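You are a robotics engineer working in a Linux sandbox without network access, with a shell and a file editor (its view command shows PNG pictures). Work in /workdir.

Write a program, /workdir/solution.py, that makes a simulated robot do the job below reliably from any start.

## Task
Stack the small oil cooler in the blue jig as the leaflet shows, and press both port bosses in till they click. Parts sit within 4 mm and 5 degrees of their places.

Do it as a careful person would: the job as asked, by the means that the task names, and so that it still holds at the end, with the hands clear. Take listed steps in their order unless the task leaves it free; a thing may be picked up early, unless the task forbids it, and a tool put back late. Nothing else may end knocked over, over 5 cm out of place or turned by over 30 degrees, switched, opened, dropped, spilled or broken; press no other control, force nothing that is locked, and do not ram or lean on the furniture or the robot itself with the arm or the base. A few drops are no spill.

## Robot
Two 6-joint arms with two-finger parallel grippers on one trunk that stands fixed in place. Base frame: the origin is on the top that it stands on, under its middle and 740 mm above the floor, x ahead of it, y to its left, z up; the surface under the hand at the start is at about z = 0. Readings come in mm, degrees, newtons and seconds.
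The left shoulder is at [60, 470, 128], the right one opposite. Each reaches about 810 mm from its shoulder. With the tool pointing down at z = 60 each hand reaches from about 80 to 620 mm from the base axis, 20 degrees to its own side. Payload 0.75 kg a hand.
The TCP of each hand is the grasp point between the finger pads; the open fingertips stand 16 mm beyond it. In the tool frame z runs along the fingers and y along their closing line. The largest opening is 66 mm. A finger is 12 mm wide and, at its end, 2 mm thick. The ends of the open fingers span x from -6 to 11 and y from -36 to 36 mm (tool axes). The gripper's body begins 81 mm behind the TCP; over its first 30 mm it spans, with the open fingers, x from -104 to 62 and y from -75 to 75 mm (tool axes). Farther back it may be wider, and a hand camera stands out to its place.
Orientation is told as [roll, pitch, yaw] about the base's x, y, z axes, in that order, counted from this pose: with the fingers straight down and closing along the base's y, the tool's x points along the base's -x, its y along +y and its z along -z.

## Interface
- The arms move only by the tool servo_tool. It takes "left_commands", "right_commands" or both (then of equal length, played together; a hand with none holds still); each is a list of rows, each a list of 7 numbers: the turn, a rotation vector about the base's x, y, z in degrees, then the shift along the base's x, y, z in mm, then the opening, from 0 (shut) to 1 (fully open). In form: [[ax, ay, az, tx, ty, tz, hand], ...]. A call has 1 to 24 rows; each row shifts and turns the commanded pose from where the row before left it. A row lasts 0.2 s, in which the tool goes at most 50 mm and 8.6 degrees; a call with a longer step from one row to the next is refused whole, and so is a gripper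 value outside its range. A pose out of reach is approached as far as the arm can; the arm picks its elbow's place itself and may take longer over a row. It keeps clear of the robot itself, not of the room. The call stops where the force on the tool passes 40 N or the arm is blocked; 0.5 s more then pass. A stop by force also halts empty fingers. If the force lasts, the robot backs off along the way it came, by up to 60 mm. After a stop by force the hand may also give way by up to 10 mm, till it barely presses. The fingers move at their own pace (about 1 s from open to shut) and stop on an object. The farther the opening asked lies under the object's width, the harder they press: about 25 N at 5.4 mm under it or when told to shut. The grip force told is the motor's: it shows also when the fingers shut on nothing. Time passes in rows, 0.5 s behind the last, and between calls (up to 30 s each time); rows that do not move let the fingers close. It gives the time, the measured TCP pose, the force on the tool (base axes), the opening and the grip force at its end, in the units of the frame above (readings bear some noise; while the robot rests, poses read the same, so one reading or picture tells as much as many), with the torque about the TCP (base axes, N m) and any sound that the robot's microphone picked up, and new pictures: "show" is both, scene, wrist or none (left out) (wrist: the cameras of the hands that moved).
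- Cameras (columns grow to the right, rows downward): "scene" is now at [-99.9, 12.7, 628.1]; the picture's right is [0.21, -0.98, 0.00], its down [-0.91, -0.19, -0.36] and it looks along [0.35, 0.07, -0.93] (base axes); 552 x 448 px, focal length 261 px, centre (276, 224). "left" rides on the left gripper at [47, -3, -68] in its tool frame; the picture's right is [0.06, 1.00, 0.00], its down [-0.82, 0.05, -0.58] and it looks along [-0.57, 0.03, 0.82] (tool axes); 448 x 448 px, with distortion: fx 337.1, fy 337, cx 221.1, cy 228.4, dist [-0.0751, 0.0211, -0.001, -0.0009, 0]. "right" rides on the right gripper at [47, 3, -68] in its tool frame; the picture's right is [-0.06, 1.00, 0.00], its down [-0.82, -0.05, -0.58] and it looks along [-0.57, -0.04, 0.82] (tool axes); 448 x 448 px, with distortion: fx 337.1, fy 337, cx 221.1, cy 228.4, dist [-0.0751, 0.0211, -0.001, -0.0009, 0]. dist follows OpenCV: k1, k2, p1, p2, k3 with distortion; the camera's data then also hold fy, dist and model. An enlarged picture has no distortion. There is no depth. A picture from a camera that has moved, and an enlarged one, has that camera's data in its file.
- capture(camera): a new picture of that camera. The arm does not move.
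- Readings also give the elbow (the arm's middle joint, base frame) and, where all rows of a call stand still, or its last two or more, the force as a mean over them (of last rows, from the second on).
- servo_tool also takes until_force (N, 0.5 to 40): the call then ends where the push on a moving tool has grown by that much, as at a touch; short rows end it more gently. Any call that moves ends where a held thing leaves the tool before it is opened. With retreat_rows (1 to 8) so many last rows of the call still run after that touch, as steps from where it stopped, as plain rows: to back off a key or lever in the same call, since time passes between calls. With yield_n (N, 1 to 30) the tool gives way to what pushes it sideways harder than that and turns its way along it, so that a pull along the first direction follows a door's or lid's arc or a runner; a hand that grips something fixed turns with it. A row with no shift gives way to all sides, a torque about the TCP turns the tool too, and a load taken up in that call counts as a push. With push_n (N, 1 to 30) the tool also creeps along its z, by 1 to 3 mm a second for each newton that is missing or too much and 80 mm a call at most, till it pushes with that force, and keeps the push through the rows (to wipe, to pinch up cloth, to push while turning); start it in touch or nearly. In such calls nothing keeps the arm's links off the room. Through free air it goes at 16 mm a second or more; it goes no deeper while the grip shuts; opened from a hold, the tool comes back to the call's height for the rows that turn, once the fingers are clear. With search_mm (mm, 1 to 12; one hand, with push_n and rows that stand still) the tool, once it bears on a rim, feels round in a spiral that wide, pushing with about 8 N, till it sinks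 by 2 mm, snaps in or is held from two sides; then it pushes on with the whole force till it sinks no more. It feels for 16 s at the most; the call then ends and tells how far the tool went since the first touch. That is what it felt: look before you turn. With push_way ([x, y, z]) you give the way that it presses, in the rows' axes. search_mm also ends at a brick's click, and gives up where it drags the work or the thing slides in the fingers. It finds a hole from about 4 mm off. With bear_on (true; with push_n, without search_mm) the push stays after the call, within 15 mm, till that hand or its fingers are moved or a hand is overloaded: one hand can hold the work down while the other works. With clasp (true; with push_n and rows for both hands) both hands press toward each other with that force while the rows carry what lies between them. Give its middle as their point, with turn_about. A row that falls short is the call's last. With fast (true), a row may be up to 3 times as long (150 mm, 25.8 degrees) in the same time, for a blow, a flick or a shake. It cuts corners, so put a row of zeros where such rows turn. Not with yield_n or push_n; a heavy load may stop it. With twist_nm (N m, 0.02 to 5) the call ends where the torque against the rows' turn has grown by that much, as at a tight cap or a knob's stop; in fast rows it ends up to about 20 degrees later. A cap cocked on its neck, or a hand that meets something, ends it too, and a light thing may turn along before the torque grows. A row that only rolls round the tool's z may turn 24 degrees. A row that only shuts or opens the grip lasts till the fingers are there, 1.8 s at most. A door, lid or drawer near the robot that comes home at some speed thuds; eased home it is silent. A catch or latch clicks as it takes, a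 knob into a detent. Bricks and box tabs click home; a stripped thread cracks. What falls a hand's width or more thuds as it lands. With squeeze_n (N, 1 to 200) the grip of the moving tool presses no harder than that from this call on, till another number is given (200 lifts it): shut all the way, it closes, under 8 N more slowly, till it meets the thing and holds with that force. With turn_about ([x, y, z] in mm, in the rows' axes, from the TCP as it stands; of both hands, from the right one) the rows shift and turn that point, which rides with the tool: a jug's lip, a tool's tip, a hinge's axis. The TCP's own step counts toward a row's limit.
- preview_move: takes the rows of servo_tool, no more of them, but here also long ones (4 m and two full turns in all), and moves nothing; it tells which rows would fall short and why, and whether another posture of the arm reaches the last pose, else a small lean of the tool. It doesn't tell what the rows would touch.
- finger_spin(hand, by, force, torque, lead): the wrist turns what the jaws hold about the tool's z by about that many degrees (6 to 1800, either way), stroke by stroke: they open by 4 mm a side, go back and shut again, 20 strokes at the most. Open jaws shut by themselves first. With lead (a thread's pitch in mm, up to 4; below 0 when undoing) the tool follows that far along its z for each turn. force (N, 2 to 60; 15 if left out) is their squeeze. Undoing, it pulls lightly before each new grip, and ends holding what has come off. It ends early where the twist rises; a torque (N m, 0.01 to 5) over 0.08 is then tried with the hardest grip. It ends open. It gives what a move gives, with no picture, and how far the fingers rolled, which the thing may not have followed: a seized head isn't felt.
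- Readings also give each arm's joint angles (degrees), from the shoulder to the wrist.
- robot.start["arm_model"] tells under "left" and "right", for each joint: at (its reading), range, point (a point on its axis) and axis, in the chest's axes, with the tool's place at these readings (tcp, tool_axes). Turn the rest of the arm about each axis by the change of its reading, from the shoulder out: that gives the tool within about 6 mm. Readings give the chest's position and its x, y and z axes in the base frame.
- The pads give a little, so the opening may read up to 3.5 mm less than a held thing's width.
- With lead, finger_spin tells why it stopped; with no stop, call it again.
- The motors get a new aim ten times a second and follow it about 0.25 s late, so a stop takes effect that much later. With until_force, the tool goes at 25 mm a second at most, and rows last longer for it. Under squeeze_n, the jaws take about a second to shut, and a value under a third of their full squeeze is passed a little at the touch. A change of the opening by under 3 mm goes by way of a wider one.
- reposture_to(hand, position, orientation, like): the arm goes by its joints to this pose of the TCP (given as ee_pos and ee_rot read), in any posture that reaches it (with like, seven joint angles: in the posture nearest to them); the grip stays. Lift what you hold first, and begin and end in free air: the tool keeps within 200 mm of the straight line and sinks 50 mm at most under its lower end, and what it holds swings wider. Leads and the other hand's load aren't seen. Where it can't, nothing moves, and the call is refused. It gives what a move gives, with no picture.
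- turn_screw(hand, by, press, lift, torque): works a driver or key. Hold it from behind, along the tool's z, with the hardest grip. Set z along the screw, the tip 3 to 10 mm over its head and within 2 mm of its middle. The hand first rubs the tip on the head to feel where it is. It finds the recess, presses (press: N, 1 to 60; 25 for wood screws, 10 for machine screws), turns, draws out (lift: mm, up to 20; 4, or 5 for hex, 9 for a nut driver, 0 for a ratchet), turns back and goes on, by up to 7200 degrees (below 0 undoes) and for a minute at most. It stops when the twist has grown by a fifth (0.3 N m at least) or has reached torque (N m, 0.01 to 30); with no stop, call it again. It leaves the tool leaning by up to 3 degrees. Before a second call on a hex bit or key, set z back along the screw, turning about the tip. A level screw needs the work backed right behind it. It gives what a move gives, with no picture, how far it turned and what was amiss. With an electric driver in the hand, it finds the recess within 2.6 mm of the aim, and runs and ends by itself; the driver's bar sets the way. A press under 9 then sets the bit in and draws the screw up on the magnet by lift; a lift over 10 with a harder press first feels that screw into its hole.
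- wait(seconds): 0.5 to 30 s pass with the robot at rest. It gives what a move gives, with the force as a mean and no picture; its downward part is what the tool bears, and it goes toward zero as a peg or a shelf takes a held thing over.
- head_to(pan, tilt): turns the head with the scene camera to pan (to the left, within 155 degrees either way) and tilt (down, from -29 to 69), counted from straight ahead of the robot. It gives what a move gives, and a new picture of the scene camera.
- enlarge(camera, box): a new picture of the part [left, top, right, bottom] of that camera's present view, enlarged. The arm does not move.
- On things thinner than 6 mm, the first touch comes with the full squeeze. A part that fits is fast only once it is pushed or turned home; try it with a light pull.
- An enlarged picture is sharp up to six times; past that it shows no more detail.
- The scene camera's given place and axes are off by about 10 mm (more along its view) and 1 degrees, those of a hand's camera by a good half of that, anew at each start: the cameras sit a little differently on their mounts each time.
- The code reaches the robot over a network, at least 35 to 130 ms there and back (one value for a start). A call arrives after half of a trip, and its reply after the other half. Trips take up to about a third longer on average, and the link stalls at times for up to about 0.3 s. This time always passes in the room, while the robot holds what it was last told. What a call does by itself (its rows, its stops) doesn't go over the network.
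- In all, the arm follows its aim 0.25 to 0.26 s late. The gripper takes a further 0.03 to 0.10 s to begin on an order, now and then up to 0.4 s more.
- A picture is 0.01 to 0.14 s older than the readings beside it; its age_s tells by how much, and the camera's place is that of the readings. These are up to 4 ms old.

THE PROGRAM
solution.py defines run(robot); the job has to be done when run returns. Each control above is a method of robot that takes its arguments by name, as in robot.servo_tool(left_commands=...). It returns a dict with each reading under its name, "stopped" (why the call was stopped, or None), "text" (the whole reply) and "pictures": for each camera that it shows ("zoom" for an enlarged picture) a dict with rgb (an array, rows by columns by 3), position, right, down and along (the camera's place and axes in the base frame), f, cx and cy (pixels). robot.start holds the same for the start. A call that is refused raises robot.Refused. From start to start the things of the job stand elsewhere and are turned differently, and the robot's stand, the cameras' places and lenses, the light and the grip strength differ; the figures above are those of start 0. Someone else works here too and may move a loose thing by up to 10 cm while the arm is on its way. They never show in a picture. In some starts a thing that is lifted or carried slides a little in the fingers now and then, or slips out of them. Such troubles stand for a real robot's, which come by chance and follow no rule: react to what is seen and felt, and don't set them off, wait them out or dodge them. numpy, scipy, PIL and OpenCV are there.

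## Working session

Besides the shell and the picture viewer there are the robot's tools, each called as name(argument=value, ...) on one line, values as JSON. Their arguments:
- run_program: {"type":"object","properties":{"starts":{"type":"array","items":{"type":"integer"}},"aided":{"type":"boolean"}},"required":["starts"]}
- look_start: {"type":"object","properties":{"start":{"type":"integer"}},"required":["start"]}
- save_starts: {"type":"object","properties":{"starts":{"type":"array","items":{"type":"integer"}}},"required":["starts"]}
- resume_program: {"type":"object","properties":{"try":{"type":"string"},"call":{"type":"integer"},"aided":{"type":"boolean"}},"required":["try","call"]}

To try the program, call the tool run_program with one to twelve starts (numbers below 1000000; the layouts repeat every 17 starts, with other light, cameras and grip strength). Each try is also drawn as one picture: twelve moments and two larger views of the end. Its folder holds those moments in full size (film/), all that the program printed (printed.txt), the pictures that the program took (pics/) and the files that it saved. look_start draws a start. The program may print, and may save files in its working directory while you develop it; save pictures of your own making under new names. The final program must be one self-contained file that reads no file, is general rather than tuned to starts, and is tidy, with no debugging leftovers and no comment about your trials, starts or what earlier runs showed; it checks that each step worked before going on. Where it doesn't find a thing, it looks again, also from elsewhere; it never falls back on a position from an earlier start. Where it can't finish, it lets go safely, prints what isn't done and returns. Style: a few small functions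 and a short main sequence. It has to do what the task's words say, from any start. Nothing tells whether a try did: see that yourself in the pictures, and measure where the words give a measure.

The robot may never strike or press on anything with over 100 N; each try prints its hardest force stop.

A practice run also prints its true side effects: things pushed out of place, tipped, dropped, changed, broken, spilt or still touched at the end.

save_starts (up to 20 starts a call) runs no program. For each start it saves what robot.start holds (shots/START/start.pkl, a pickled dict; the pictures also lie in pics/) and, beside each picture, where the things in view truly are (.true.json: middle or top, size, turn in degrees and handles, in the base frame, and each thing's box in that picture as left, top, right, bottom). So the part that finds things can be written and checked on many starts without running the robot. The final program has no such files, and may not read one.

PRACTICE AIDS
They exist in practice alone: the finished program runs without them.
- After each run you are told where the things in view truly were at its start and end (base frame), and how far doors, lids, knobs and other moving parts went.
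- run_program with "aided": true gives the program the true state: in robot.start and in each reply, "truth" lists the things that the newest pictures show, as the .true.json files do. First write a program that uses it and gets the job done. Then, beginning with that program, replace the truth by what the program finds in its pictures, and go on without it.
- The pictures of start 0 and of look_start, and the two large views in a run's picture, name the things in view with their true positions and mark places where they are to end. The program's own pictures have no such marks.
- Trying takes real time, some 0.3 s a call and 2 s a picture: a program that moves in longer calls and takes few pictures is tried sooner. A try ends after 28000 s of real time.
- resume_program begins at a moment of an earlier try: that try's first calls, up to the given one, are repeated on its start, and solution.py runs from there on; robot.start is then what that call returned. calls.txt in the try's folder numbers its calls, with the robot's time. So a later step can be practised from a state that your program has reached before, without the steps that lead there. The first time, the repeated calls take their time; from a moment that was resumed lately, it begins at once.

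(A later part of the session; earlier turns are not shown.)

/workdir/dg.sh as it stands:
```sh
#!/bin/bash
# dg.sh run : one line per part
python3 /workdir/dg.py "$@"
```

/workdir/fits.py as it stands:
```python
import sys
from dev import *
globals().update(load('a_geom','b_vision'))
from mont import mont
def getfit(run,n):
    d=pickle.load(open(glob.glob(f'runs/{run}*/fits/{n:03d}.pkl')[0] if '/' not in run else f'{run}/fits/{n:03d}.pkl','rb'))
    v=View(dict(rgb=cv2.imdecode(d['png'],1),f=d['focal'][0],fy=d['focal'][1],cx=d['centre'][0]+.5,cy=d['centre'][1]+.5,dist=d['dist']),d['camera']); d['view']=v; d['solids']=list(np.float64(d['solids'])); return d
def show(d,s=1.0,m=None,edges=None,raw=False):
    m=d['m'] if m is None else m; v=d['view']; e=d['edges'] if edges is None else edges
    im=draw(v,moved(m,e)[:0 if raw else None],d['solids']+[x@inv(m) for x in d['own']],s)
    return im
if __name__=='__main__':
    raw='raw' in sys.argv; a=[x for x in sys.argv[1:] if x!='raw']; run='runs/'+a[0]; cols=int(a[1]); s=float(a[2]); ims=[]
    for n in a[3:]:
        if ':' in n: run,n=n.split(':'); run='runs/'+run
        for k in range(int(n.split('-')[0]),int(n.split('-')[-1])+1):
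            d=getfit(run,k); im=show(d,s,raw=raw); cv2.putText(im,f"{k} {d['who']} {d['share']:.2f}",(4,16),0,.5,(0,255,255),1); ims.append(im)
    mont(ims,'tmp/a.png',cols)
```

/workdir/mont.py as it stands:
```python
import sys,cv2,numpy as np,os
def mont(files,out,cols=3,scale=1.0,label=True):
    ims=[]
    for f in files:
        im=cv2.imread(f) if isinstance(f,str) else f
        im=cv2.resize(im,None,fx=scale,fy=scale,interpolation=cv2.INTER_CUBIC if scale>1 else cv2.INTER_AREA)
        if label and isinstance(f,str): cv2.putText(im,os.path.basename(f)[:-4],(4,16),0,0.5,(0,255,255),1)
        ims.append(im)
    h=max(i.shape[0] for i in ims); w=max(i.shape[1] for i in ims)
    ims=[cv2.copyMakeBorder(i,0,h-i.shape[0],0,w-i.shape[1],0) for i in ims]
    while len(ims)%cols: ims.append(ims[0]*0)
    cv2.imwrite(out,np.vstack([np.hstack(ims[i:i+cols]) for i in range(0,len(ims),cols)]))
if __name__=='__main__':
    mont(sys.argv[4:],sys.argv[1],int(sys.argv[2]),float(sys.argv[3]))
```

run_program(starts=[34,35,36,37,38,39,40,41,42,43,44,45])

```text
start 34: the program ran to its end; ended at 634 s after 490 calls; force stops 0; side effects: none; picture: runs/036_start34/film.png
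truly, at the start (base frame, mm): lower tank middle [97.0, 307.0, 15.0], turned 78.0 degrees; flat tube middle [250.0, 270.0, 64.0], turned -75.0 degrees; flat tube middle [258.0, 241.0, 64.0], turned -75.0 degrees; flat tube middle [266.0, 212.0, 64.0], turned -75.0 degrees; flat tube middle [274.0, 183.0, 64.0], turned -75.0 degrees; flat tube middle [281.0, 154.0, 64.0], turned -75.0 degrees; flat tube middle [289.0, 125.0, 64.0], turned -75.0 degrees; side plate middle [243.0, 297.0, 64.0], turned -75.0 degrees; side plate middle [297.0, 94.0, 64.0], turned -75.0 degrees; fin strip middle [293.0, -88.0, 46.0], turned -90.0 degrees; fin strip middle [293.0, -118.0, 46.0], turned -90.0 degrees; fin strip middle [293.0, -148.0, 46.0], turned -90.0 degrees; fin strip middle [293.0, -178.0, 46.0], turned -90.0 degrees; fin strip middle [293.0, -208.0, 46.0], turned -90.0 degrees; fin strip middle [293.0, -238.0, 46.0], turned -90.0 degrees; fin strip middle [293.0, -268.0, 46.0], turned -90.0 degrees
truly, at the end (base frame, mm): lower tank middle [170.0, 29.0, 35.0], turned 91.0 degrees; flat tube middle [169.0, 68.0, 91.0], turned -89.0 degrees; flat tube middle [169.0, 49.0, 88.0], turned -89.0 degrees; flat tube middle [170.0, 30.0, 86.0], turned -89.0 degrees; flat tube middle [170.0, 12.0, 84.0], turned -89.0 degrees; flat tube middle [170.0, -7.0, 82.0], turned -89.0 degrees; flat tube middle [171.0, -26.0, 79.0], turned -89.0 degrees; side plate middle [166.0, 210.0, 10.0], turned -91.0 degrees; side plate middle [171.0, -43.0, 77.0], turned -89.0 degrees; fin strip middle [293.0, -88.0, 46.0], turned -90.0 degrees; fin strip middle [293.0, -118.0, 46.0], turned -90.0 degrees; fin strip middle [293.0, -148.0, 46.0], turned -90.0 degrees; fin strip middle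 [293.0, -178.0, 46.0], turned -90.0 degrees; fin strip middle [293.0, -208.0, 46.0], turned -90.0 degrees; fin strip middle [293.0, -238.0, 46.0], turned -90.0 degrees; fin strip middle [169.0, 151.0, 11.0], turned -90.0 degrees
Not finished: the fin strip 1 has fallen. Not in place: header plate, upper tank, boss 1, boss 2, fin strip 1, fin strip 2, fin strip 3, fin strip 4, fin strip 5, fin strip 6, fin strip 7.

start 35: the program ran to its end; ended at 1062 s after 714 calls; force stops 0; side effects: none; picture: runs/036_start35/film.png
truly, at the start (base frame, mm): lower tank middle [185.0, 330.0, 15.0], turned 83.0 degrees; flat tube middle [315.0, 312.0, 64.0], turned -97.0 degrees; flat tube middle [311.0, 282.0, 64.0], turned -97.0 degrees; flat tube middle [308.0, 252.0, 64.0], turned -97.0 degrees; flat tube middle [304.0, 223.0, 64.0], turned -97.0 degrees; flat tube middle [301.0, 193.0, 64.0], turned -97.0 degrees; flat tube middle [298.0, 163.0, 64.0], turned -97.0 degrees; side plate middle [318.0, 340.0, 64.0], turned -97.0 degrees; side plate middle [294.0, 131.0, 64.0], turned -97.0 degrees; fin strip middle [312.0, -209.0, 46.0], turned -92.0 degrees; fin strip middle [311.0, -239.0, 46.0], turned -92.0 degrees; fin strip middle [310.0, -269.0, 46.0], turned -92.0 degrees; fin strip middle [308.0, -299.0, 46.0], turned -92.0 degrees; fin strip middle [307.0, -329.0, 46.0], turned -92.0 degrees; fin strip middle [306.0, -359.0, 46.0], turned -92.0 degrees; fin strip middle [305.0, -389.0, 46.0], turned -92.0 degrees
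truly, at the end (base frame, mm): lower tank middle [170.0, -1.0, 25.0], turned 90.0 degrees; flat tube middle [169.0, 47.0, 76.0], turned -90.0 degrees; flat tube middle [169.0, 28.0, 76.0], turned -90.0 degrees; flat tube middle [169.0, 9.0, 76.0], turned -90.0 degrees; flat tube middle [169.0, -10.0, 76.0], turned -90.0 degrees; flat tube middle [169.0, -29.0, 76.0], turned -90.0 degrees; flat tube middle [169.0, -48.0, 76.0], turned -90.0 degrees; side plate middle [170.0, -65.0, 76.0], turned -90.0 degrees; fin strip middle [168.0, 56.0, 80.0], turned 90.0 degrees; fin strip middle [169.0, 37.0, 80.0], turned -90.0 degrees; fin strip middle [168.0, 18.0, 80.0], turned -90.0 degrees; fin strip middle [168.0, 0.0, 80.0], turned -90.0 degrees; fin strip middle [169.0, -19.0, 80.0], turned -90.0 degrees; fin strip middle [169.0, -38.0, 80.0], turned -90.0 degrees; fin strip middle [170.0, -57.0, 80.0], turned -90.0 degrees; header plate middle [169.0, 0.0, 127.0], turned 90.0 degrees
The cooler is stacked, and both bosses have clicked in.

start 36: the program ran to its end; ended at 1106 s after 805 calls; force stops 0; side effects: none; picture: runs/036_start36/film.png
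truly, at the start (base frame, mm): lower tank middle [13.0, 155.0, 15.0], turned 177.0 degrees; flat tube middle [160.0, 310.0, 64.0], turned -90.0 degrees; flat tube middle [160.0, 280.0, 64.0], turned -90.0 degrees; flat tube middle [160.0, 250.0, 64.0], turned -90.0 degrees; flat tube middle [160.0, 220.0, 64.0], turned -90.0 degrees; flat tube middle [161.0, 190.0, 64.0], turned -90.0 degrees; flat tube middle [161.0, 160.0, 64.0], turned -90.0 degrees; side plate middle [160.0, 338.0, 64.0], turned -90.0 degrees; side plate middle [161.0, 128.0, 64.0], turned -90.0 degrees; fin strip middle [215.0, -284.0, 46.0], turned -93.0 degrees; fin strip middle [214.0, -314.0, 46.0], turned -93.0 degrees; fin strip middle [212.0, -344.0, 46.0], turned -93.0 degrees; fin strip middle [210.0, -374.0, 46.0], turned -93.0 degrees; fin strip middle [209.0, -404.0, 46.0], turned -93.0 degrees; fin strip middle [207.0, -434.0, 46.0], turned -93.0 degrees; fin strip middle [206.0, -464.0, 46.0], turned -93.0 degrees
truly, at the end (base frame, mm): lower tank middle [120.0, -50.0, 25.0], turned -90.0 degrees; flat tube middle [120.0, -2.0, 76.0], turned -90.0 degrees; flat tube middle [120.0, -21.0, 76.0], turned -90.0 degrees; flat tube middle [120.0, -40.0, 76.0], turned -90.0 degrees; flat tube middle [120.0, -59.0, 76.0], turned -90.0 degrees; flat tube middle [120.0, -78.0, 76.0], turned -90.0 degrees; flat tube middle [120.0, -97.0, 76.0], turned -90.0 degrees; side plate middle [120.0, 15.0, 76.0], turned -90.0 degrees; side plate middle [120.0, -114.0, 76.0], turned -90.0 degrees; fin strip middle [120.0, 7.0, 80.0], turned -90.0 degrees; fin strip middle [120.0, -12.0, 80.0], turned -90.0 degrees; fin strip middle [120.0, -31.0, 80.0], turned -90.0 degrees; fin strip middle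 [120.0, -50.0, 80.0], turned -90.0 degrees; fin strip middle [119.0, -68.0, 80.0], turned 90.0 degrees; fin strip middle [117.0, -87.0, 80.0], turned 90.0 degrees; fin strip middle [120.0, -106.0, 80.0], turned 90.0 degrees
The cooler is stacked, and both bosses have clicked in.

start 37: the program ran to its end; ended at 1049 s after 787 calls; force stops 0; side effects: none; picture: runs/036_start37/film.png
truly, at the start (base frame, mm): lower tank middle [56.0, 172.0, 15.0], turned -119.0 degrees; flat tube middle [261.0, 309.0, 64.0], turned -81.0 degrees; flat tube middle [265.0, 280.0, 64.0], turned -81.0 degrees; flat tube middle [270.0, 250.0, 64.0], turned -81.0 degrees; flat tube middle [275.0, 221.0, 64.0], turned -81.0 degrees; flat tube middle [280.0, 191.0, 64.0], turned -81.0 degrees; flat tube middle [284.0, 161.0, 64.0], turned -81.0 degrees; side plate middle [256.0, 337.0, 64.0], turned -81.0 degrees; side plate middle [289.0, 130.0, 64.0], turned -81.0 degrees; fin strip middle [248.0, -191.0, 46.0], turned -88.0 degrees; fin strip middle [249.0, -221.0, 46.0], turned -88.0 degrees; fin strip middle [250.0, -251.0, 46.0], turned -88.0 degrees; fin strip middle [251.0, -281.0, 46.0], turned -88.0 degrees; fin strip middle [252.0, -311.0, 46.0], turned -88.0 degrees; fin strip middle [253.0, -341.0, 46.0], turned -88.0 degrees; fin strip middle [255.0, -371.0, 46.0], turned -88.0 degrees
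truly, at the end (base frame, mm): lower tank middle [170.0, -1.0, 25.0], turned -90.0 degrees; flat tube middle [170.0, 47.0, 76.0], turned -90.0 degrees; flat tube middle [170.0, 28.0, 76.0], turned -90.0 degrees; flat tube middle [170.0, 9.0, 76.0], turned -90.0 degrees; flat tube middle [169.0, -10.0, 76.0], turned -90.0 degrees; flat tube middle [169.0, -29.0, 76.0], turned -90.0 degrees; flat tube middle [169.0, -48.0, 76.0], turned -90.0 degrees; side plate middle [170.0, -65.0, 76.0], turned -90.0 degrees; fin strip middle [170.0, 57.0, 80.0], turned 90.0 degrees; fin strip middle [169.0, 38.0, 80.0], turned -90.0 degrees; fin strip middle [170.0, 19.0, 80.0], turned -90.0 degrees; fin strip middle [169.0, -1.0, 80.0], turned -90.0 degrees; fin strip middle [169.0, -20.0, 80.0], turned -90.0 degrees; fin strip middle [169.0, -39.0, 80.0], turned -90.0 degrees; fin strip middle [169.0, -57.0, 80.0], turned -90.0 degrees; header plate middle [170.0, 0.0, 127.0], turned 90.0 degrees
The cooler is stacked, and both bosses have clicked in.

start 38: the program ran to its end; ended at 1344 s after 929 calls; force stops 0; side effects: none; picture: runs/036_start38/film.png
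truly, at the start (base frame, mm): lower tank middle [47.0, 275.0, 15.0], turned -92.0 degrees; flat tube middle [214.0, 340.0, 64.0], turned -93.0 degrees; flat tube middle [212.0, 310.0, 64.0], turned -93.0 degrees; flat tube middle [211.0, 280.0, 64.0], turned -93.0 degrees; flat tube middle [209.0, 250.0, 64.0], turned -93.0 degrees; flat tube middle [208.0, 220.0, 64.0], turned -93.0 degrees; flat tube middle [207.0, 190.0, 64.0], turned -93.0 degrees; side plate middle [215.0, 368.0, 64.0], turned -93.0 degrees; side plate middle [205.0, 158.0, 64.0], turned -93.0 degrees; fin strip middle [178.0, -243.0, 46.0], turned -78.0 degrees; fin strip middle [185.0, -272.0, 46.0], turned -78.0 degrees; fin strip middle [191.0, -301.0, 46.0], turned -78.0 degrees; fin strip middle [197.0, -331.0, 46.0], turned -78.0 degrees; fin strip middle [204.0, -360.0, 46.0], turned -78.0 degrees; fin strip middle [210.0, -389.0, 46.0], turned -78.0 degrees; fin strip middle [217.0, -419.0, 46.0], turned -78.0 degrees
truly, at the end (base frame, mm): lower tank middle [120.0, -51.0, 25.0], turned -90.0 degrees; flat tube middle [121.0, -3.0, 76.0], turned -90.0 degrees; flat tube middle [120.0, -22.0, 76.0], turned -90.0 degrees; flat tube middle [120.0, -41.0, 76.0], turned -90.0 degrees; flat tube middle [121.0, -60.0, 76.0], turned -90.0 degrees; flat tube middle [121.0, -79.0, 76.0], turned -90.0 degrees; flat tube middle [120.0, -98.0, 76.0], turned -90.0 degrees; side plate middle [121.0, 14.0, 76.0], turned 90.0 degrees; side plate middle [120.0, -115.0, 76.0], turned -90.0 degrees; fin strip middle [120.0, 6.0, 80.0], turned -90.0 degrees; fin strip middle [120.0, -13.0, 80.0], turned -90.0 degrees; fin strip middle [120.0, -32.0, 80.0], turned -90.0 degrees; fin strip middle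 [119.0, -50.0, 80.0], turned -90.0 degrees; fin strip middle [119.0, -69.0, 80.0], turned 90.0 degrees; fin strip middle [120.0, -108.0, 80.0], turned 90.0 degrees; fin strip middle [120.0, -88.0, 80.0], turned 90.0 degrees
Not finished: the upper tank is nowhere to be seen. Not in place: upper tank, boss 1, boss 2.

start 39: the program ran to its end; ended at 1033 s after 755 calls; force stops 0; side effects: none; picture: runs/036_start39/film.png
truly, at the start (base frame, mm): lower tank middle [19.0, 176.0, 15.0], turned -94.0 degrees; flat tube middle [245.0, 346.0, 64.0], turned -90.0 degrees; flat tube middle [245.0, 316.0, 64.0], turned -90.0 degrees; flat tube middle [245.0, 286.0, 64.0], turned -90.0 degrees; flat tube middle [245.0, 256.0, 64.0], turned -90.0 degrees; flat tube middle [245.0, 226.0, 64.0], turned -90.0 degrees; flat tube middle [245.0, 196.0, 64.0], turned -90.0 degrees; side plate middle [246.0, 374.0, 64.0], turned -90.0 degrees; side plate middle [245.0, 164.0, 64.0], turned -90.0 degrees; fin strip middle [244.0, -212.0, 46.0], turned -70.0 degrees; fin strip middle [254.0, -240.0, 46.0], turned -70.0 degrees; fin strip middle [264.0, -268.0, 46.0], turned -70.0 degrees; fin strip middle [275.0, -296.0, 46.0], turned -70.0 degrees; fin strip middle [285.0, -324.0, 46.0], turned -70.0 degrees; fin strip middle [296.0, -352.0, 46.0], turned -70.0 degrees; fin strip middle [306.0, -380.0, 46.0], turned -70.0 degrees
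truly, at the end (base frame, mm): lower tank middle [170.0, -1.0, 25.0], turned -90.0 degrees; flat tube middle [170.0, 47.0, 76.0], turned -90.0 degrees; flat tube middle [170.0, 28.0, 76.0], turned -90.0 degrees; flat tube middle [170.0, 9.0, 76.0], turned -90.0 degrees; flat tube middle [170.0, -10.0, 76.0], turned -90.0 degrees; flat tube middle [170.0, -29.0, 76.0], turned -90.0 degrees; flat tube middle [170.0, -48.0, 76.0], turned -90.0 degrees; side plate middle [170.0, -65.0, 76.0], turned -90.0 degrees; fin strip middle [170.0, 37.0, 80.0], turned -90.0 degrees; fin strip middle [170.0, 18.0, 80.0], turned -90.0 degrees; fin strip middle [170.0, -1.0, 80.0], turned -90.0 degrees; fin strip middle [170.0, -19.0, 80.0], turned -90.0 degrees; fin strip middle [171.0, -39.0, 80.0], turned -90.0 degrees; fin strip middle [170.0, -58.0, 80.0], turned -90.0 degrees; fin strip middle [170.0, 57.0, 80.0], turned -90.0 degrees; header plate middle [170.0, 0.0, 127.0], turned -90.0 degrees
The cooler is stacked, and both bosses have clicked in.

start 40: the program ran to its end; ended at 1105 s after 800 calls; force stops 0; side effects: none; picture: runs/036_start40/film.png
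truly, at the start (base frame, mm): lower tank middle [85.0, 286.0, 15.0], turned -84.0 degrees; flat tube middle [249.0, 332.0, 64.0], turned -103.0 degrees; flat tube middle [243.0, 303.0, 64.0], turned -103.0 degrees; flat tube middle [236.0, 274.0, 64.0], turned -103.0 degrees; flat tube middle [229.0, 244.0, 64.0], turned -103.0 degrees; flat tube middle [223.0, 215.0, 64.0], turned -103.0 degrees; flat tube middle [216.0, 186.0, 64.0], turned -103.0 degrees; side plate middle [255.0, 359.0, 64.0], turned -103.0 degrees; side plate middle [209.0, 155.0, 64.0], turned -103.0 degrees; fin strip middle [227.0, -201.0, 46.0], turned -98.0 degrees; fin strip middle [223.0, -230.0, 46.0], turned -98.0 degrees; fin strip middle [219.0, -260.0, 46.0], turned -98.0 degrees; fin strip middle [215.0, -290.0, 46.0], turned -98.0 degrees; fin strip middle [211.0, -320.0, 46.0], turned -98.0 degrees; fin strip middle [207.0, -349.0, 46.0], turned -98.0 degrees; fin strip middle [203.0, -379.0, 46.0], turned -98.0 degrees
truly, at the end (base frame, mm): lower tank middle [120.0, -51.0, 25.0], turned -90.0 degrees; flat tube middle [120.0, -79.0, 76.0], turned -90.0 degrees; flat tube middle [120.0, -60.0, 76.0], turned -90.0 degrees; flat tube middle [120.0, -3.0, 76.0], turned -90.0 degrees; flat tube middle [120.0, -22.0, 76.0], turned -90.0 degrees; flat tube middle [120.0, -41.0, 76.0], turned -90.0 degrees; flat tube middle [120.0, -98.0, 76.0], turned -90.0 degrees; side plate middle [120.0, 14.0, 76.0], turned -90.0 degrees; side plate middle [120.0, -115.0, 76.0], turned -90.0 degrees; fin strip middle [120.0, 6.0, 80.0], turned -90.0 degrees; fin strip middle [121.0, -12.0, 80.0], turned -90.0 degrees; fin strip middle [121.0, -31.0, 80.0], turned -90.0 degrees; fin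 strip middle [121.0, -50.0, 80.0], turned -90.0 degrees; fin strip middle [121.0, -70.0, 80.0], turned -90.0 degrees; fin strip middle [121.0, -89.0, 80.0], turned -90.0 degrees; fin strip middle [120.0, -108.0, 80.0], turned -90.0 degrees
The cooler is stacked, and both bosses have clicked in.

start 41: the program ran to its end; ended at 1013 s after 706 calls; force stops 0; side effects: none; picture: runs/036_start41/film.png
truly, at the start (base frame, mm): lower tank middle [16.0, 249.0, 15.0], turned -105.0 degrees; flat tube middle [241.0, 416.0, 64.0], turned -85.0 degrees; flat tube middle [244.0, 386.0, 64.0], turned -85.0 degrees; flat tube middle [247.0, 356.0, 64.0], turned -85.0 degrees; flat tube middle [250.0, 326.0, 64.0], turned -85.0 degrees; flat tube middle [253.0, 296.0, 64.0], turned -85.0 degrees; flat tube middle [255.0, 266.0, 64.0], turned -85.0 degrees; side plate middle [239.0, 442.0, 64.0], turned -85.0 degrees; side plate middle [258.0, 234.0, 64.0], turned -85.0 degrees; fin strip middle [299.0, -74.0, 46.0], turned -98.0 degrees; fin strip middle [294.0, -103.0, 46.0], turned -98.0 degrees; fin strip middle [290.0, -133.0, 46.0], turned -98.0 degrees; fin strip middle [286.0, -163.0, 46.0], turned -98.0 degrees; fin strip middle [282.0, -192.0, 46.0], turned -98.0 degrees; fin strip middle [277.0, -222.0, 46.0], turned -98.0 degrees; fin strip middle [273.0, -252.0, 46.0], turned -98.0 degrees
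truly, at the end (base frame, mm): lower tank middle [169.0, 49.0, 25.0], turned -90.0 degrees; flat tube middle [169.0, 78.0, 76.0], turned -90.0 degrees; flat tube middle [169.0, 40.0, 76.0], turned -90.0 degrees; flat tube middle [169.0, 21.0, 76.0], turned -90.0 degrees; flat tube middle [169.0, 2.0, 76.0], turned -90.0 degrees; side plate middle [169.0, -15.0, 76.0], turned -90.0 degrees; fin strip middle [167.0, 107.0, 80.0], turned -90.0 degrees; fin strip middle [169.0, 69.0, 80.0], turned -90.0 degrees; fin strip middle [168.0, 50.0, 80.0], turned -90.0 degrees; fin strip middle [168.0, 31.0, 80.0], turned -90.0 degrees; fin strip middle [169.0, 11.0, 80.0], turned -90.0 degrees; fin strip middle [169.0, -8.0, 80.0], turned -90.0 degrees; fin strip middle [169.0, 88.0, 80.0], turned 90.0 degrees; header plate middle [169.0, 50.0, 127.0], turned 90.0 degrees; upper tank middle [168.0, 50.0, 144.0], turned -90.0 degrees; port boss middle [169.0, 98.0, 166.0], turned 6.0 degrees
The cooler is stacked, and both bosses have clicked in.

start 42: the program ran to its end; ended at 1319 s after 964 calls; force stops 0; side effects: none; picture: runs/036_start42/film.png
truly, at the start (base frame, mm): lower tank middle [82.0, 213.0, 15.0], turned -21.0 degrees; flat tube middle [304.0, 291.0, 64.0], turned -92.0 degrees; flat tube middle [303.0, 261.0, 64.0], turned -92.0 degrees; flat tube middle [302.0, 231.0, 64.0], turned -92.0 degrees; flat tube middle [301.0, 201.0, 64.0], turned -92.0 degrees; flat tube middle [299.0, 171.0, 64.0], turned -92.0 degrees; flat tube middle [298.0, 141.0, 64.0], turned -92.0 degrees; side plate middle [305.0, 319.0, 64.0], turned -92.0 degrees; side plate middle [297.0, 109.0, 64.0], turned -92.0 degrees; fin strip middle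 [317.0, -162.0, 46.0], turned -93.0 degrees; fin strip middle [315.0, -192.0, 46.0], turned -93.0 degrees; fin strip middle [314.0, -222.0, 46.0], turned -93.0 degrees; fin strip middle [313.0, -252.0, 46.0], turned -93.0 degrees; fin strip middle [311.0, -282.0, 46.0], turned -93.0 degrees; fin strip middle [310.0, -312.0, 46.0], turned -93.0 degrees; fin strip middle [308.0, -342.0, 46.0], turned -93.0 degrees
truly, at the end (base frame, mm): lower tank middle [170.0, 0.0, 25.0], turned -90.0 degrees; flat tube middle [170.0, 28.0, 76.0], turned -90.0 degrees; flat tube middle [170.0, 9.0, 76.0], turned -90.0 degrees; flat tube middle [170.0, -10.0, 76.0], turned -90.0 degrees; flat tube middle [170.0, -29.0, 76.0], turned -90.0 degrees; flat tube middle [170.0, -48.0, 76.0], turned -90.0 degrees; side plate middle [170.0, -65.0, 76.0], turned -90.0 degrees; fin strip middle [170.0, -57.0, 80.0], turned -90.0 degrees; fin strip middle [171.0, -38.0, 80.0], turned -90.0 degrees; fin strip middle [169.0, -20.0, 80.0], turned -90.0 degrees; fin strip middle [170.0, -1.0, 80.0], turned -90.0 degrees; fin strip middle [170.0, 19.0, 80.0], turned -90.0 degrees; fin strip middle [170.0, 38.0, 80.0], turned -90.0 degrees; fin strip middle [166.0, 57.0, 80.0], turned 90.0 degrees; header plate middle [170.0, 0.0, 127.0], turned 90.0 degrees; upper tank middle [170.0, 0.0, 144.0], turned 90.0 degrees
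The cooler is stacked, and both bosses have clicked in.

start 43: the program ran to its end; ended at 1036 s after 723 calls; force stops 0; side effects: none; picture: runs/036_start43/film.png
truly, at the start (base frame, mm): lower tank middle [146.0, 303.0, 15.0], turned -122.0 degrees; flat tube middle [276.0, 361.0, 64.0], turned -77.0 degrees; flat tube middle [283.0, 332.0, 64.0], turned -77.0 degrees; flat tube middle [290.0, 302.0, 64.0], turned -77.0 degrees; flat tube middle [297.0, 273.0, 64.0], turned -77.0 degrees; flat tube middle [303.0, 244.0, 64.0], turned -77.0 degrees; flat tube middle [310.0, 215.0, 64.0], turned -77.0 degrees; side plate middle [270.0, 388.0, 64.0], turned -77.0 degrees; side plate middle [317.0, 183.0, 64.0], turned -77.0 degrees; fin strip middle [303.0, -207.0, 46.0], turned -108.0 degrees; fin strip middle [294.0, -236.0, 46.0], turned -108.0 degrees; fin strip middle [284.0, -265.0, 46.0], turned -108.0 degrees; fin strip middle [275.0, -293.0, 46.0], turned -108.0 degrees; fin strip middle [266.0, -322.0, 46.0], turned -108.0 degrees; fin strip middle [257.0, -350.0, 46.0], turned -108.0 degrees; fin strip middle [247.0, -379.0, 46.0], turned -108.0 degrees
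truly, at the end (base frame, mm): lower tank middle [170.0, -1.0, 25.0], turned -90.0 degrees; flat tube middle [171.0, 28.0, 76.0], turned -90.0 degrees; flat tube middle [171.0, 9.0, 76.0], turned -90.0 degrees; flat tube middle [170.0, -10.0, 76.0], turned -90.0 degrees; flat tube middle [170.0, -29.0, 76.0], turned -90.0 degrees; flat tube middle [170.0, -48.0, 76.0], turned -90.0 degrees; side plate middle [170.0, -65.0, 76.0], turned -90.0 degrees; fin strip middle [172.0, 56.0, 80.0], turned 90.0 degrees; fin strip middle [170.0, 38.0, 80.0], turned -90.0 degrees; fin strip middle [171.0, 18.0, 80.0], turned -90.0 degrees; fin strip middle [170.0, -19.0, 80.0], turned -90.0 degrees; fin strip middle [170.0, -38.0, 80.0], turned -90.0 degrees; fin strip middle [170.0, -57.0, 80.0], turned -90.0 degrees; fin strip middle [170.0, 0.0, 80.0], turned -90.0 degrees; header plate middle [170.0, -1.0, 127.0], turned -90.0 degrees; upper tank middle [170.0, 0.0, 144.0], turned 90.0 degrees
The cooler is stacked, and both bosses have clicked in.

start 44: the program ran to its end; ended at 1074 s after 715 calls; force stops 0; side effects: none; picture: runs/036_start44/film.png
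truly, at the start (base frame, mm): lower tank middle [21.0, 197.0, 15.0], turned -155.0 degrees; flat tube middle [216.0, 394.0, 64.0], turned -100.0 degrees; flat tube middle [211.0, 364.0, 64.0], turned -100.0 degrees; flat tube middle [206.0, 335.0, 64.0], turned -100.0 degrees; flat tube middle [200.0, 305.0, 64.0], turned -100.0 degrees; flat tube middle [195.0, 275.0, 64.0], turned -100.0 degrees; flat tube middle [190.0, 246.0, 64.0], turned -100.0 degrees; side plate middle [221.0, 421.0, 64.0], turned -100.0 degrees; side plate middle [184.0, 214.0, 64.0], turned -100.0 degrees; fin strip middle [192.0, -178.0, 46.0], turned -96.0 degrees; fin strip middle [189.0, -208.0, 46.0], turned -96.0 degrees; fin strip middle [186.0, -238.0, 46.0], turned -96.0 degrees; fin strip middle [182.0, -268.0, 46.0], turned -96.0 degrees; fin strip middle [179.0, -297.0, 46.0], turned -96.0 degrees; fin strip middle [176.0, -327.0, 46.0], turned -96.0 degrees; fin strip middle [172.0, -357.0, 46.0], turned -96.0 degrees
truly, at the end (base frame, mm): lower tank middle [120.0, 0.0, 25.0], turned -90.0 degrees; flat tube middle [119.0, 28.0, 76.0], turned -90.0 degrees; flat tube middle [120.0, 9.0, 76.0], turned -90.0 degrees; flat tube middle [120.0, -10.0, 76.0], turned -90.0 degrees; flat tube middle [120.0, -29.0, 76.0], turned -90.0 degrees; flat tube middle [120.0, -48.0, 76.0], turned -90.0 degrees; side plate middle [120.0, -65.0, 76.0], turned -90.0 degrees; fin strip middle [119.0, 38.0, 80.0], turned -90.0 degrees; fin strip middle [120.0, 19.0, 80.0], turned -90.0 degrees; fin strip middle [120.0, -1.0, 80.0], turned -90.0 degrees; fin strip middle [120.0, -20.0, 80.0], turned -90.0 degrees; fin strip middle [120.0, -39.0, 80.0], turned 90.0 degrees; fin strip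 middle [120.0, -57.0, 80.0], turned 90.0 degrees; header plate middle [120.0, 0.0, 127.0], turned 90.0 degrees; upper tank middle [120.0, 0.0, 144.0], turned -90.0 degrees; port boss middle [120.0, -48.0, 166.0], turned 170.0 degrees
The cooler is stacked, and both bosses have clicked in.

start 45: the program ran to its end; ended at 1039 s after 724 calls; force stops 0; side effects: none; picture: runs/036_start45/film.png
truly, at the start (base frame, mm): lower tank middle [58.0, 283.0, 15.0], turned -164.0 degrees; flat tube middle [209.0, 366.0, 64.0], turned -89.0 degrees; flat tube middle [209.0, 336.0, 64.0], turned -89.0 degrees; flat tube middle [209.0, 306.0, 64.0], turned -89.0 degrees; flat tube middle [210.0, 276.0, 64.0], turned -89.0 degrees; flat tube middle [210.0, 246.0, 64.0], turned -89.0 degrees; flat tube middle [210.0, 216.0, 64.0], turned -89.0 degrees; side plate middle [208.0, 394.0, 64.0], turned -89.0 degrees; side plate middle [211.0, 184.0, 64.0], turned -89.0 degrees; fin strip middle [232.0, -198.0, 46.0], turned -101.0 degrees; fin strip middle [226.0, -228.0, 46.0], turned -101.0 degrees; fin strip middle [220.0, -257.0, 46.0], turned -101.0 degrees; fin strip middle [214.0, -286.0, 46.0], turned -101.0 degrees; fin strip middle [208.0, -316.0, 46.0], turned -101.0 degrees; fin strip middle [203.0, -345.0, 46.0], turned -101.0 degrees; fin strip middle [197.0, -375.0, 46.0], turned -101.0 degrees
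truly, at the end (base frame, mm): lower tank middle [120.0, -1.0, 25.0], turned -90.0 degrees; flat tube middle [120.0, 28.0, 76.0], turned -90.0 degrees; flat tube middle [119.0, 9.0, 76.0], turned -90.0 degrees; flat tube middle [119.0, -10.0, 76.0], turned -90.0 degrees; flat tube middle [120.0, -29.0, 76.0], turned -90.0 degrees; flat tube middle [119.0, -48.0, 76.0], turned -90.0 degrees; side plate middle [119.0, -65.0, 76.0], turned -90.0 degrees; fin strip middle [118.0, 38.0, 80.0], turned -90.0 degrees; fin strip middle [119.0, 18.0, 80.0], turned -90.0 degrees; fin strip middle [119.0, -1.0, 80.0], turned -90.0 degrees; fin strip middle [119.0, -20.0, 80.0], turned -90.0 degrees; fin strip middle [118.0, -39.0, 80.0], turned -90.0 degrees; fin strip middle [119.0, -57.0, 80.0], turned -90.0 degrees; header plate middle [119.0, 0.0, 127.0], turned 90.0 degrees; upper tank middle [119.0, 1.0, 144.0], turned 90.0 degrees; port boss middle [119.0, 49.0, 166.0], turned -78.0 degrees
The cooler is stacked, and both bosses have clicked in.
```

```bash
cd /workdir && ./dg.sh 036 | cut -c1-520
```

```text
036_start34 lowerL-10 tube1L0x2 tube2L10 tube3L10 tube4L0 tube5L0 tube6L0 side1L20 side2L0 fin1R20x6 
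   !!463 trouble the fin strip 1 is not in its place 
   468 recovered [array([ 174.4, -253. ,   99.9]), array([  24.1, -207.9,   70.3]), array([206.7, 480.1,  -0.3]), array([ 22.8, 115.9,  -0. ])] 
   !!469 trouble the fin strip 1 has fallen 
   474 recovered [array([ 174.4, -253. ,   99.9]), array([  24.1, -207.9,   70.3]), array([206.7, 480.1,  -0.3]), array([ 22.8, 115.9,  -0. ])] 
   !!475 trouble the fin strip 1 has fallen 
   480 recovered [array([ 174.4, -253. ,   99.9]), array([  24.1, -207.9,   70.3]), array([206.8, 480.1,  -0.3]), array([ 22.8, 115.9,  -0. ])] 
   !!481 trouble the fin strip 1 has fallen 
   486 recovered [array([ 174.4, -253. ,   99.9]), array([  24.1, -207.9,   70.3]), array([206.7, 480.1,  -0.3]), array([ 22.8, 115.9,  -0. ])] 
   !!487 trouble the fin strip 1 has fallen 490 cpu 95
036_start35 lowerL0 tube1L10 tube2L10 tube3L10 tube4L0 tube5L0 tube6L0 side1L20 side2L0 fin7R-10 fin6R10 fin5R10 fin4R10<1.00 -1.8 2.0> fin3R0 fin2R0 fin1R0 headerR0 upperR0 boss1L10 snap boss2L-20 snap 707 ALL DONE 714 cpu 100
036_start36 lowerL0 tube1L10 tube2L20 tube3L20 tube4L10 tube5L10 tube6L0x2 side1R30x2 side2L0 fin7R0 fin6R0 fin5R0x2 fin4R0 fin3R10 fin2R20 fin1R30x2 headerR0 upperR-10 boss2R20 snap boss1L0 snap 798 ALL DONE 805 cpu 107
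036_start37 lowerL10 tube1L10 tube2L10 tube3L10 tube4L0 tube5L0 tube6L0 side1L20 side2L0 fin7R-10<1.00 1.8 -0.4> fin6R10x2<1.00 -2.0 0.9> fin5R10<1.00 -2.0 0.3> fin4R0x2 fin3R0 fin2R0x2 fin1R0x2 headerR0 upperR0x2<1.00 -2.3 -0.1> boss2L-10 snap boss1L-10 snap 780 ALL DONE 787 cpu 109
036_start38 lowerL0 tube1L10 tube2L20 tube3L20 tube4L10 tube5L10 tube6L0 side1L30 side2L10 fin7R10 fin6R0 fin5R0 fin4R0x2 fin3R10 fin1R0 fin2R0 headerR-10 upperR10 
   !!641 stopped in row 13 (right hand): the held thing left the tool; the commanded pose is now the measured one 
   !!641 trouble the right arm did not get there: stopped in row 13 (right hand): the held thing left the tool; the com 
   !!712 trouble the upper tank is nowhere to be seen 
   !!782 trouble the upper tank is nowhere to be seen 
   !!852 trouble the upper tank is nowhere to be seen 
   !!922 trouble the upper tank is nowhere to be seen 929 cpu 161
036_start39 lowerL0 tube1L10 tube2L10 tube3L10 tube4L0 tube5L0 tube6L0 side1L20 side2L0x2 fin1R-20 fin7R10 fin6R10 fin5R0x2 fin4R0 fin3R0 fin2R0 headerR0 upperR20 boss1L10 snap boss2L-10 snap 748 ALL DONE 755 cpu 104
036_start40 lowerL0 tube1L10 tube6L20 tube5L20 tube2L10 tube3L10 tube4L0 side1R40 side2L0 fin7R0x4 fin6R0 fin5R0 fin4R0 fin3R0 fin2R0 fin1R0 headerR0 upperR0 boss2R0x4 snap boss1L0<1.00 -1.9 -0.4> snap 793 ALL DONE 800 cpu 107
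036_start41 asideRboss2-20 
   !!44 trouble the right hand does not see the boss 2 where it was 
   54 recovered [array([  9. , 249.1,  74.6]), array([ 141.5, -259.8,   82.6]), array([  21.6, -164.4,  121.7]), array([317.6, 138.8,   0.1]), array([16.3, 91. , -0. ])] lowerL0 tube1L0<1.00 -1.8 -0.3> tube2L0 tube3L0 tube4L0 tube5L0 tube6L0 side1L10<1.00 1.7 -0.6> side2L0 fin7L30 fin1R-20 fin6R20 fin5R10 fin4R10 fin3R10 fin2R0 headerR10 upperR10 boss1L0 snap boss2L-10 snap 699 ALL DONE 706 cpu 120
036_start42 asideLboss1-20 lowerL0 tube1L10 tube2L10 tube3L10 tube4L0 tube5L0 tube6L0 side1L20 side2L0 fin7R-10x15 
   !!520 trouble the fin strip 7 does not go in 
   558 recovered [array([ 168. , -254.9,  121.8]), array([  35.6, -205.3,   91.5]), array([ 58. , 125.6,  -0. ]), array([159.5, 302.4,  -0.3])] fin1R-10<1.00 -0.5 -3.0> fin2R10 fin3R10 fin4R10 fin5R0 fin6R0 fin7R0x2 headerR0 upperR0 boss1R10 
   !!882 trouble the right hand gets no view of the boss 1 
   891 recovered [array([ 58. , 125.6,  -0. ]), array([159.5, 302.4,  -0.3])] boss1L10 snap boss2L0 snap 957 ALL DONE 964 cpu 139
036_start43 lowerL0 tube1L10 tube2L10 tube3L10 tube4L10 tube5L0 tube6L0 side1L20 side2L0 fin7R-10 fin6R10 fin5R10<1.00 -2.2 -0.2> fin1R10 fin4R0 fin3R0 fin2R0 headerR0 upperR0x2 boss1R10 snap boss2L0 snap 716 ALL DONE 723 cpu 107
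036_start44 lowerL0 tube1L0 tube2L10 tube3L10 tube4L0 tube5L0 tube6L0 side1L20 side2L0 fin7R10x3 fin6R10 fin5R0 fin4R0 fin3R0 fin2R10 fin1R20 headerR0 upperR0 boss1L10 snap boss2L-10 snap 708 ALL DONE 715 cpu 100
036_start45 lowerL0x2 tube1L0 tube2L10 tube3L10 tube4L0<1.00 -2.1 -0.4> tube5L0 tube6L0 side1L20 side2L0 fin7R10 fin6R10 fin5R10x2 fin4R0 fin3R0 fin2R0x2 fin1R0 headerR0 upperR-10 boss1L10 snap boss2L0 snap 717 ALL DONE 724 cpu 109
```

```bash
cd /workdir && awk '$1>=356 && $1<=464' runs/036_start34/log.txt | grep -v "fit[0-9]* see_held" | cut -c1-175 | sed 's/ fix .*//' | head -90
```

```text
357 == fin strip 1 right 20.0 [ 0.  0. 73.] 0 180 152.0
363   fit126 visit 0.86 [-2.3 -1.2  1.9 -0.5  0.9  0. ] 
363   fit127 fit_group 0.8 [ 0.2  0.1 -0.7  0.1 -0.3  0.1] [0.4 0.3 1.1 0.5 0.6 0.2]
367   fit128 fit_group 0.84 [-2.3 -1.2  0.3 -0.1 -0.2 -0.7] [0.7 0.3 0.7 0.3 0.2 0.2]
370 gripped t 484.7 gap 34.8 F [0.2, -0.6, -0.3]
371 lifted t 487.6 gap 34.8 F [0.0, 0.8, -2.2]
374 over t 492.5 gap 34.8 F [1.2, 4.0, 3.0] err [-2.4  0.8 -2.5  0.3  0.3  0.2]
379   fit132 fit_group 0.77 [ 0.8  2.  -0.8 -0.2  0.   0.1] [0.9 0.4 2.  0.5 0.4 0.8]
379 first t 495.4 gap 34.8 F [0.9, 7.0, 3.6] err [-0.3 -2.4  1.8  0.1 -0.2 -0.1]
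382   fit134 fit_group 0.76 [-0.3 -0.1 -0.1 -0.  -0.  -0. ] [0.4 0.3 0.9 0.3 0.3 0.4]
382 hover t 497.7 gap 34.8 F [1.7, 6.3, 3.0] err [ 0.6 -0.2 -1.3  0.1  0.1 -0.1]
383 lowered 80 t 500.2 gap 34.8 F [1.0, 7.0, 0.4] err [-0.2  0.5 74.4  0.1  0.5 -0. ]
384 lowered 20 t 503.0 gap 34.8 F [1.3, 0.6, 4.8] err [ 1.  -0.  23.3 -0.  -0.2  0.3]
385 lowered -2 t 505.4 gap 34.9 F [-0.8, -3.3, 9.7] err [ 6.3 -0.6 15.9 -0.6 -2.3  0.2]
388   fit136 fit_group 0.73 [ 0.4 -0.2  0.  -0.   0.2 -0.2] [1.1 0.5 2.  0.5 0.5 0.9]
388 first t 507.7 gap 34.9 F [-2.2, -8.3, -5.2] err [-6.2 -0.1  1.6 -0.4  2.6  0.3]
393   fit138 fit_group 0.76 [-0.1  0.2 -0.1 -0.  -0.   0. ] [0.5 0.4 0.9 0.3 0.3 0.4]
393 hover t 512.8 gap 34.9 F [1.0, 4.4, -1.7] err [-0.7 -0.2 -0.2  0.   1.2 -0. ]
397   fit140 fit_group 0.74 [ 0.1  0.1  0.1  0.  -0.   0. ] [0.5 0.4 0.9 0.3 0.3 0.4]
397 hover t 515.7 gap 34.9 F [0.4, 3.1, 0.4] err [-0.4  0.6  0.5  0.1  0.2 -0.2]
398 lowered 80 t 518.2 gap 34.9 F [1.5, 5.1, 0.5] err [-0.7  0.9 80.6  0.2  0.   0.2]
399 lowered 20 t 521.2 gap 34.9 F [1.8, 4.0, 0.2] err [-1.1  0.5 22.  -0.1 -0.3  0.3]
400 lowered -2 t 523.4 gap 34.9 F [1.6, 4.2, 11.4] err [ 5.8  0.  13.2 -0.3 -2.3  0.5]
403   fit142 fit_group 0.73 [ 0.   0.4  0.2 -0.1  0.1 -0.1] [1.3 0.5 2.2 0.6 0.5 0.9]
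403 first t 525.7 gap 34.9 F [-1.6, -4.5, -3.2] err [-6.4  0.5  2.3 -0.1  2.6  0.4]
407   fit144 fit_group 0.77 [ 0.2  0.1 -0.   0.  -0.1  0. ] [0.6 0.4 0.9 0.3 0.3 0.4]
407 hover t 529.4 gap 34.9 F [0.9, 8.8, 1.4] err [-0.2  0.6 -1.3  0.2  0.   0.1]
408 lowered 80 t 531.9 gap 34.9 F [-0.2, -1.7, -1.6] err [ 0.1  0.  80.9  0.  -0.1  0.1]
409 lowered 20 t 534.9 gap 34.9 F [0.4, -0.1, 0.6] err [ 0.   0.7 23.9 -0.  -0.4  0.3]
410 lowered -2 t 537.2 gap 34.9 F [-0.8, -4.5, 8.4] err [ 4.9  0.1 11.9 -0.1 -1.8  0.3]
413   fit146 fit_group 0.86 [-0.8  0.3  0.8  0.   0.   0. ] [1.4 0.6 2.3 0.7 0.4 0.9]
413 first t 539.8 gap 34.9 F [-1.4, -3.5, -2.2] err [-2.6  0.1  3.2  0.1  1.9 -0.2]
418   fit148 fit_group 0.69 [ 0.2 -0.4  0.  -0.  -0.  -0. ] [0.6 0.5 0.9 0.4 0.3 0.4]
418 hover t 544.8 gap 34.9 F [-0.1, 0.5, -0.4] err [-0.6  0.6 -0.   0.2  0.2  0.4]
419 lowered 80 t 547.3 gap 34.9 F [-0.9, -0.4, -2.0] err [ 0.7  0.5 80.  -0.2 -0.1  0. ]
420 lowered 20 t 550.3 gap 34.9 F [1.1, 1.9, 1.7] err [ 0.6 -0.6 23.  -0.2 -0.5  0.1]
421 lowered -2 t 552.7 gap 34.9 F [1.5, 0.0, 8.5] err [ 4.7 -2.1 11.  -0.5 -1.8 -0.1]
424   fit155 fit_group 0.57 [ 6.  -0.8  2.3  0.1  2.1  0.2] [1.9 0.9 2.4 0.7 0.5 1. ]
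424 first t 555.2 gap 34.9 F [-1.4, -3.4, -7.6] err [-11.3  -0.8  -7.   -0.1   2.2  -0.1]
432   fit158 fit_group 0.23 [ 2.1  0.1  1.   0.  -0.  -0. ] [0.7 0.6 0.9 0.4 0.4 0.4]
432 hover t 564.1 gap 34.9 F [1.2, 2.5, -4.1] err [ 0.2 -0.7  0.8 -0.1  0.1 -0.5]
433 lowered 80 t 566.6 gap 34.9 F [-0.7, -4.6, -3.1] err [ 1.5  0.1 80.6 -0.2 -0.4  0.3]
434 lowered 20 t 569.6 gap 34.9 F [0.4, 1.1, 12.8] err [10.6 -2.3 45.5 -1.  -3.6  0.2]
437   fit165 fit_group 0.49 [ 2.3  0.7  1.  -0.1 -0.1  0.2] [1.7 0.8 2.3 1.1 1.2 1.3]
437 first t 571.8 gap 34.9 F [-0.7, -3.5, -2.3] err [-0.  -0.5  5.  -0.3 -0.9 -0.2]
441   fit168 fit_group 0.72 [-1.8 -0.7 -0.8 -0.  -0.   0. ] [0.6 0.5 0.9 0.4 0.4 0.4]
441 hover t 575.5 gap 34.9 F [-1.6, -5.6, -3.7] err [ 2.3  0.3  1.  -0.  -0.1 -0.2]
447   fit171 fit_group 0.74 [-0.3 -0.5  0.   0.   0.1 -0. ] [0.6 0.5 0.9 0.4 0.4 0.4]
447 hover t 580.7 gap 34.9 F [-1.4, -4.8, -3.5] err [-0.2  0.3  0.8 -0.3  0.5  0. ]
448 lowered 80 t 583.2 gap 34.9 F [1.6, 7.1, 2.9] err [ 0.2  1.6 78.8  0.4  0.   0.1]
449 lowered 20 t 586.0 gap 34.9 F [-1.8, 0.5, 0.5] err [ 2.   1.6 21.7  0.3 -0.5  0.2]
455 lowered -2 t 594.2 gap 34.9 F [0.0, 7.2, 3.6] err [ 4.6  1.1  5.8 -0.  -1.3  0.2]
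460   fit172 shows 0.57 [-2.  -3.4  0.1  0.2 -0.4  0.2] [1.2 1.1 0.5 0.5 0.9 0.9]
463   fit173 shows 0.58 [-2.  -3.4  0.1  0.2 -0.4  0.2] [1.2 1.1 0.5 0.5 0.9 0.9]
463 !! trouble the fin strip 1 is not in its place
```

```bash
cd /workdir && python3 fits.py 036_start34 4 1.0 131 134 144 148 155 158 171 172 && awk '$1>=356 && $1<=425' runs/036_start34/log.txt | grep "see_held" | cut -c1-120; awk '$1>=320 && $1<=356' runs/036_start34/log.txt | grep -E "lowered|placed|hover" | sed 's/ fix .*//'
```

```text
372   fit129 see_held 0.84 [ 0.1 -0.6 -0.3  0.2 -0.4  0.1] [0.8 0.3 0.7 0.4 1.3 0.9]
375   fit130 see_held 0.82 [-0.  -0.1 -0.  -0.  -0.1  0. ] [0.6 0.2 0.5 0.3 0.8 0.5]
379   fit131 see_held 0.8 [ 0.  -0.   0.   0.  -0.2  0. ] [0.6 0.2 0.5 0.3 0.8 0.5]
382   fit133 see_held 0.82 [ 0.  -0.  -0.  -0.  -0.2  0. ] [0.6 0.2 0.5 0.3 0.8 0.5]
388   fit135 see_held 0.81 [-0.8 -0.   0.2 -0.1  0.7 -0. ] [0.6 0.2 0.5 0.3 0.8 0.5]
393   fit137 see_held 0.82 [ 0.5  0.   0.3 -0.   0.3 -0. ] [0.6 0.2 0.5 0.3 0.8 0.5]
397   fit139 see_held 0.82 [ 0.2  0.  -0.1  0.   0.1 -0. ] [0.6 0.2 0.5 0.3 0.8 0.5]
403   fit141 see_held 0.79 [-0.6 -0.   0.2 -0.1  0.7 -0. ] [0.6 0.2 0.4 0.3 0.8 0.5]
407   fit143 see_held 0.78 [ 0.1  0.   0.1  0.  -0.2 -0. ] [0.6 0.2 0.4 0.3 0.8 0.5]
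413   fit145 see_held 0.78 [-0.2 -0.   0.3 -0.   0.5 -0. ] [0.7 0.2 0.4 0.3 0.8 0.5]
418   fit147 see_held 0.77 [ 0.1  0.   0.1  0.  -0.1 -0. ] [0.7 0.2 0.4 0.3 0.8 0.5]
424   fit149 see_held 0.44 [ 0.2  0.1 -0.1  0.  -0.3  0. ] [0.8 0.2 0.5 0.4 1.  0.5]
424   fit150 see_held 0.43 [ 0.5  0.1  0.6  0.  -0.2  0. ] [0.8 0.2 0.5 0.4 1.  0.5]
424   fit151 see_held 0.48 [ 0.1  0.1 -0.1  0.3 -4.2  0.6] [1.1 0.3 0.7 0.5 2.2 3. ]
424   fit152 see_held 0.57 [ 1.4 -0.2  2.8  0.1  3.4  0.2] [1.4 0.4 0.6 0.7 2.  3.5]
424   fit153 see_held 0.48 [-0.1  0.1 -0.9  0.4 -3.4  0.6] [1.2 0.3 0.8 0.5 1.8 2.1]
424   fit154 see_held 0.57 [4.  0.1 1.6 0.7 2.  0.4] [1.7 0.3 0.7 0.6 1.6 2.3]
324 side plate 1 placed 1 [ 0.  -0.2 -0.   0.  -0.3  0.1]
348 hover t 452.1 gap 35.0 F [-0.5, 1.0, -2.7] err [ 0.1 -0.6  0.3 -0.1 -0.3  0. ]
349 lowered 8.0 t 454.6 gap 35.0 F [0.7, -4.0, 1.2] err [ 0.4 -0.7  8.4  0.   0.2  0.2]
350 lowered -2 t 456.6 gap 35.0 F [0.8, -3.1, 8.1] err [ 0.1 -0.2  0.1  0.  -0.   0.2]
355 side plate 2 placed 1 [-0.5 -0.7 -0.   0.   0.1 -0.1]
```

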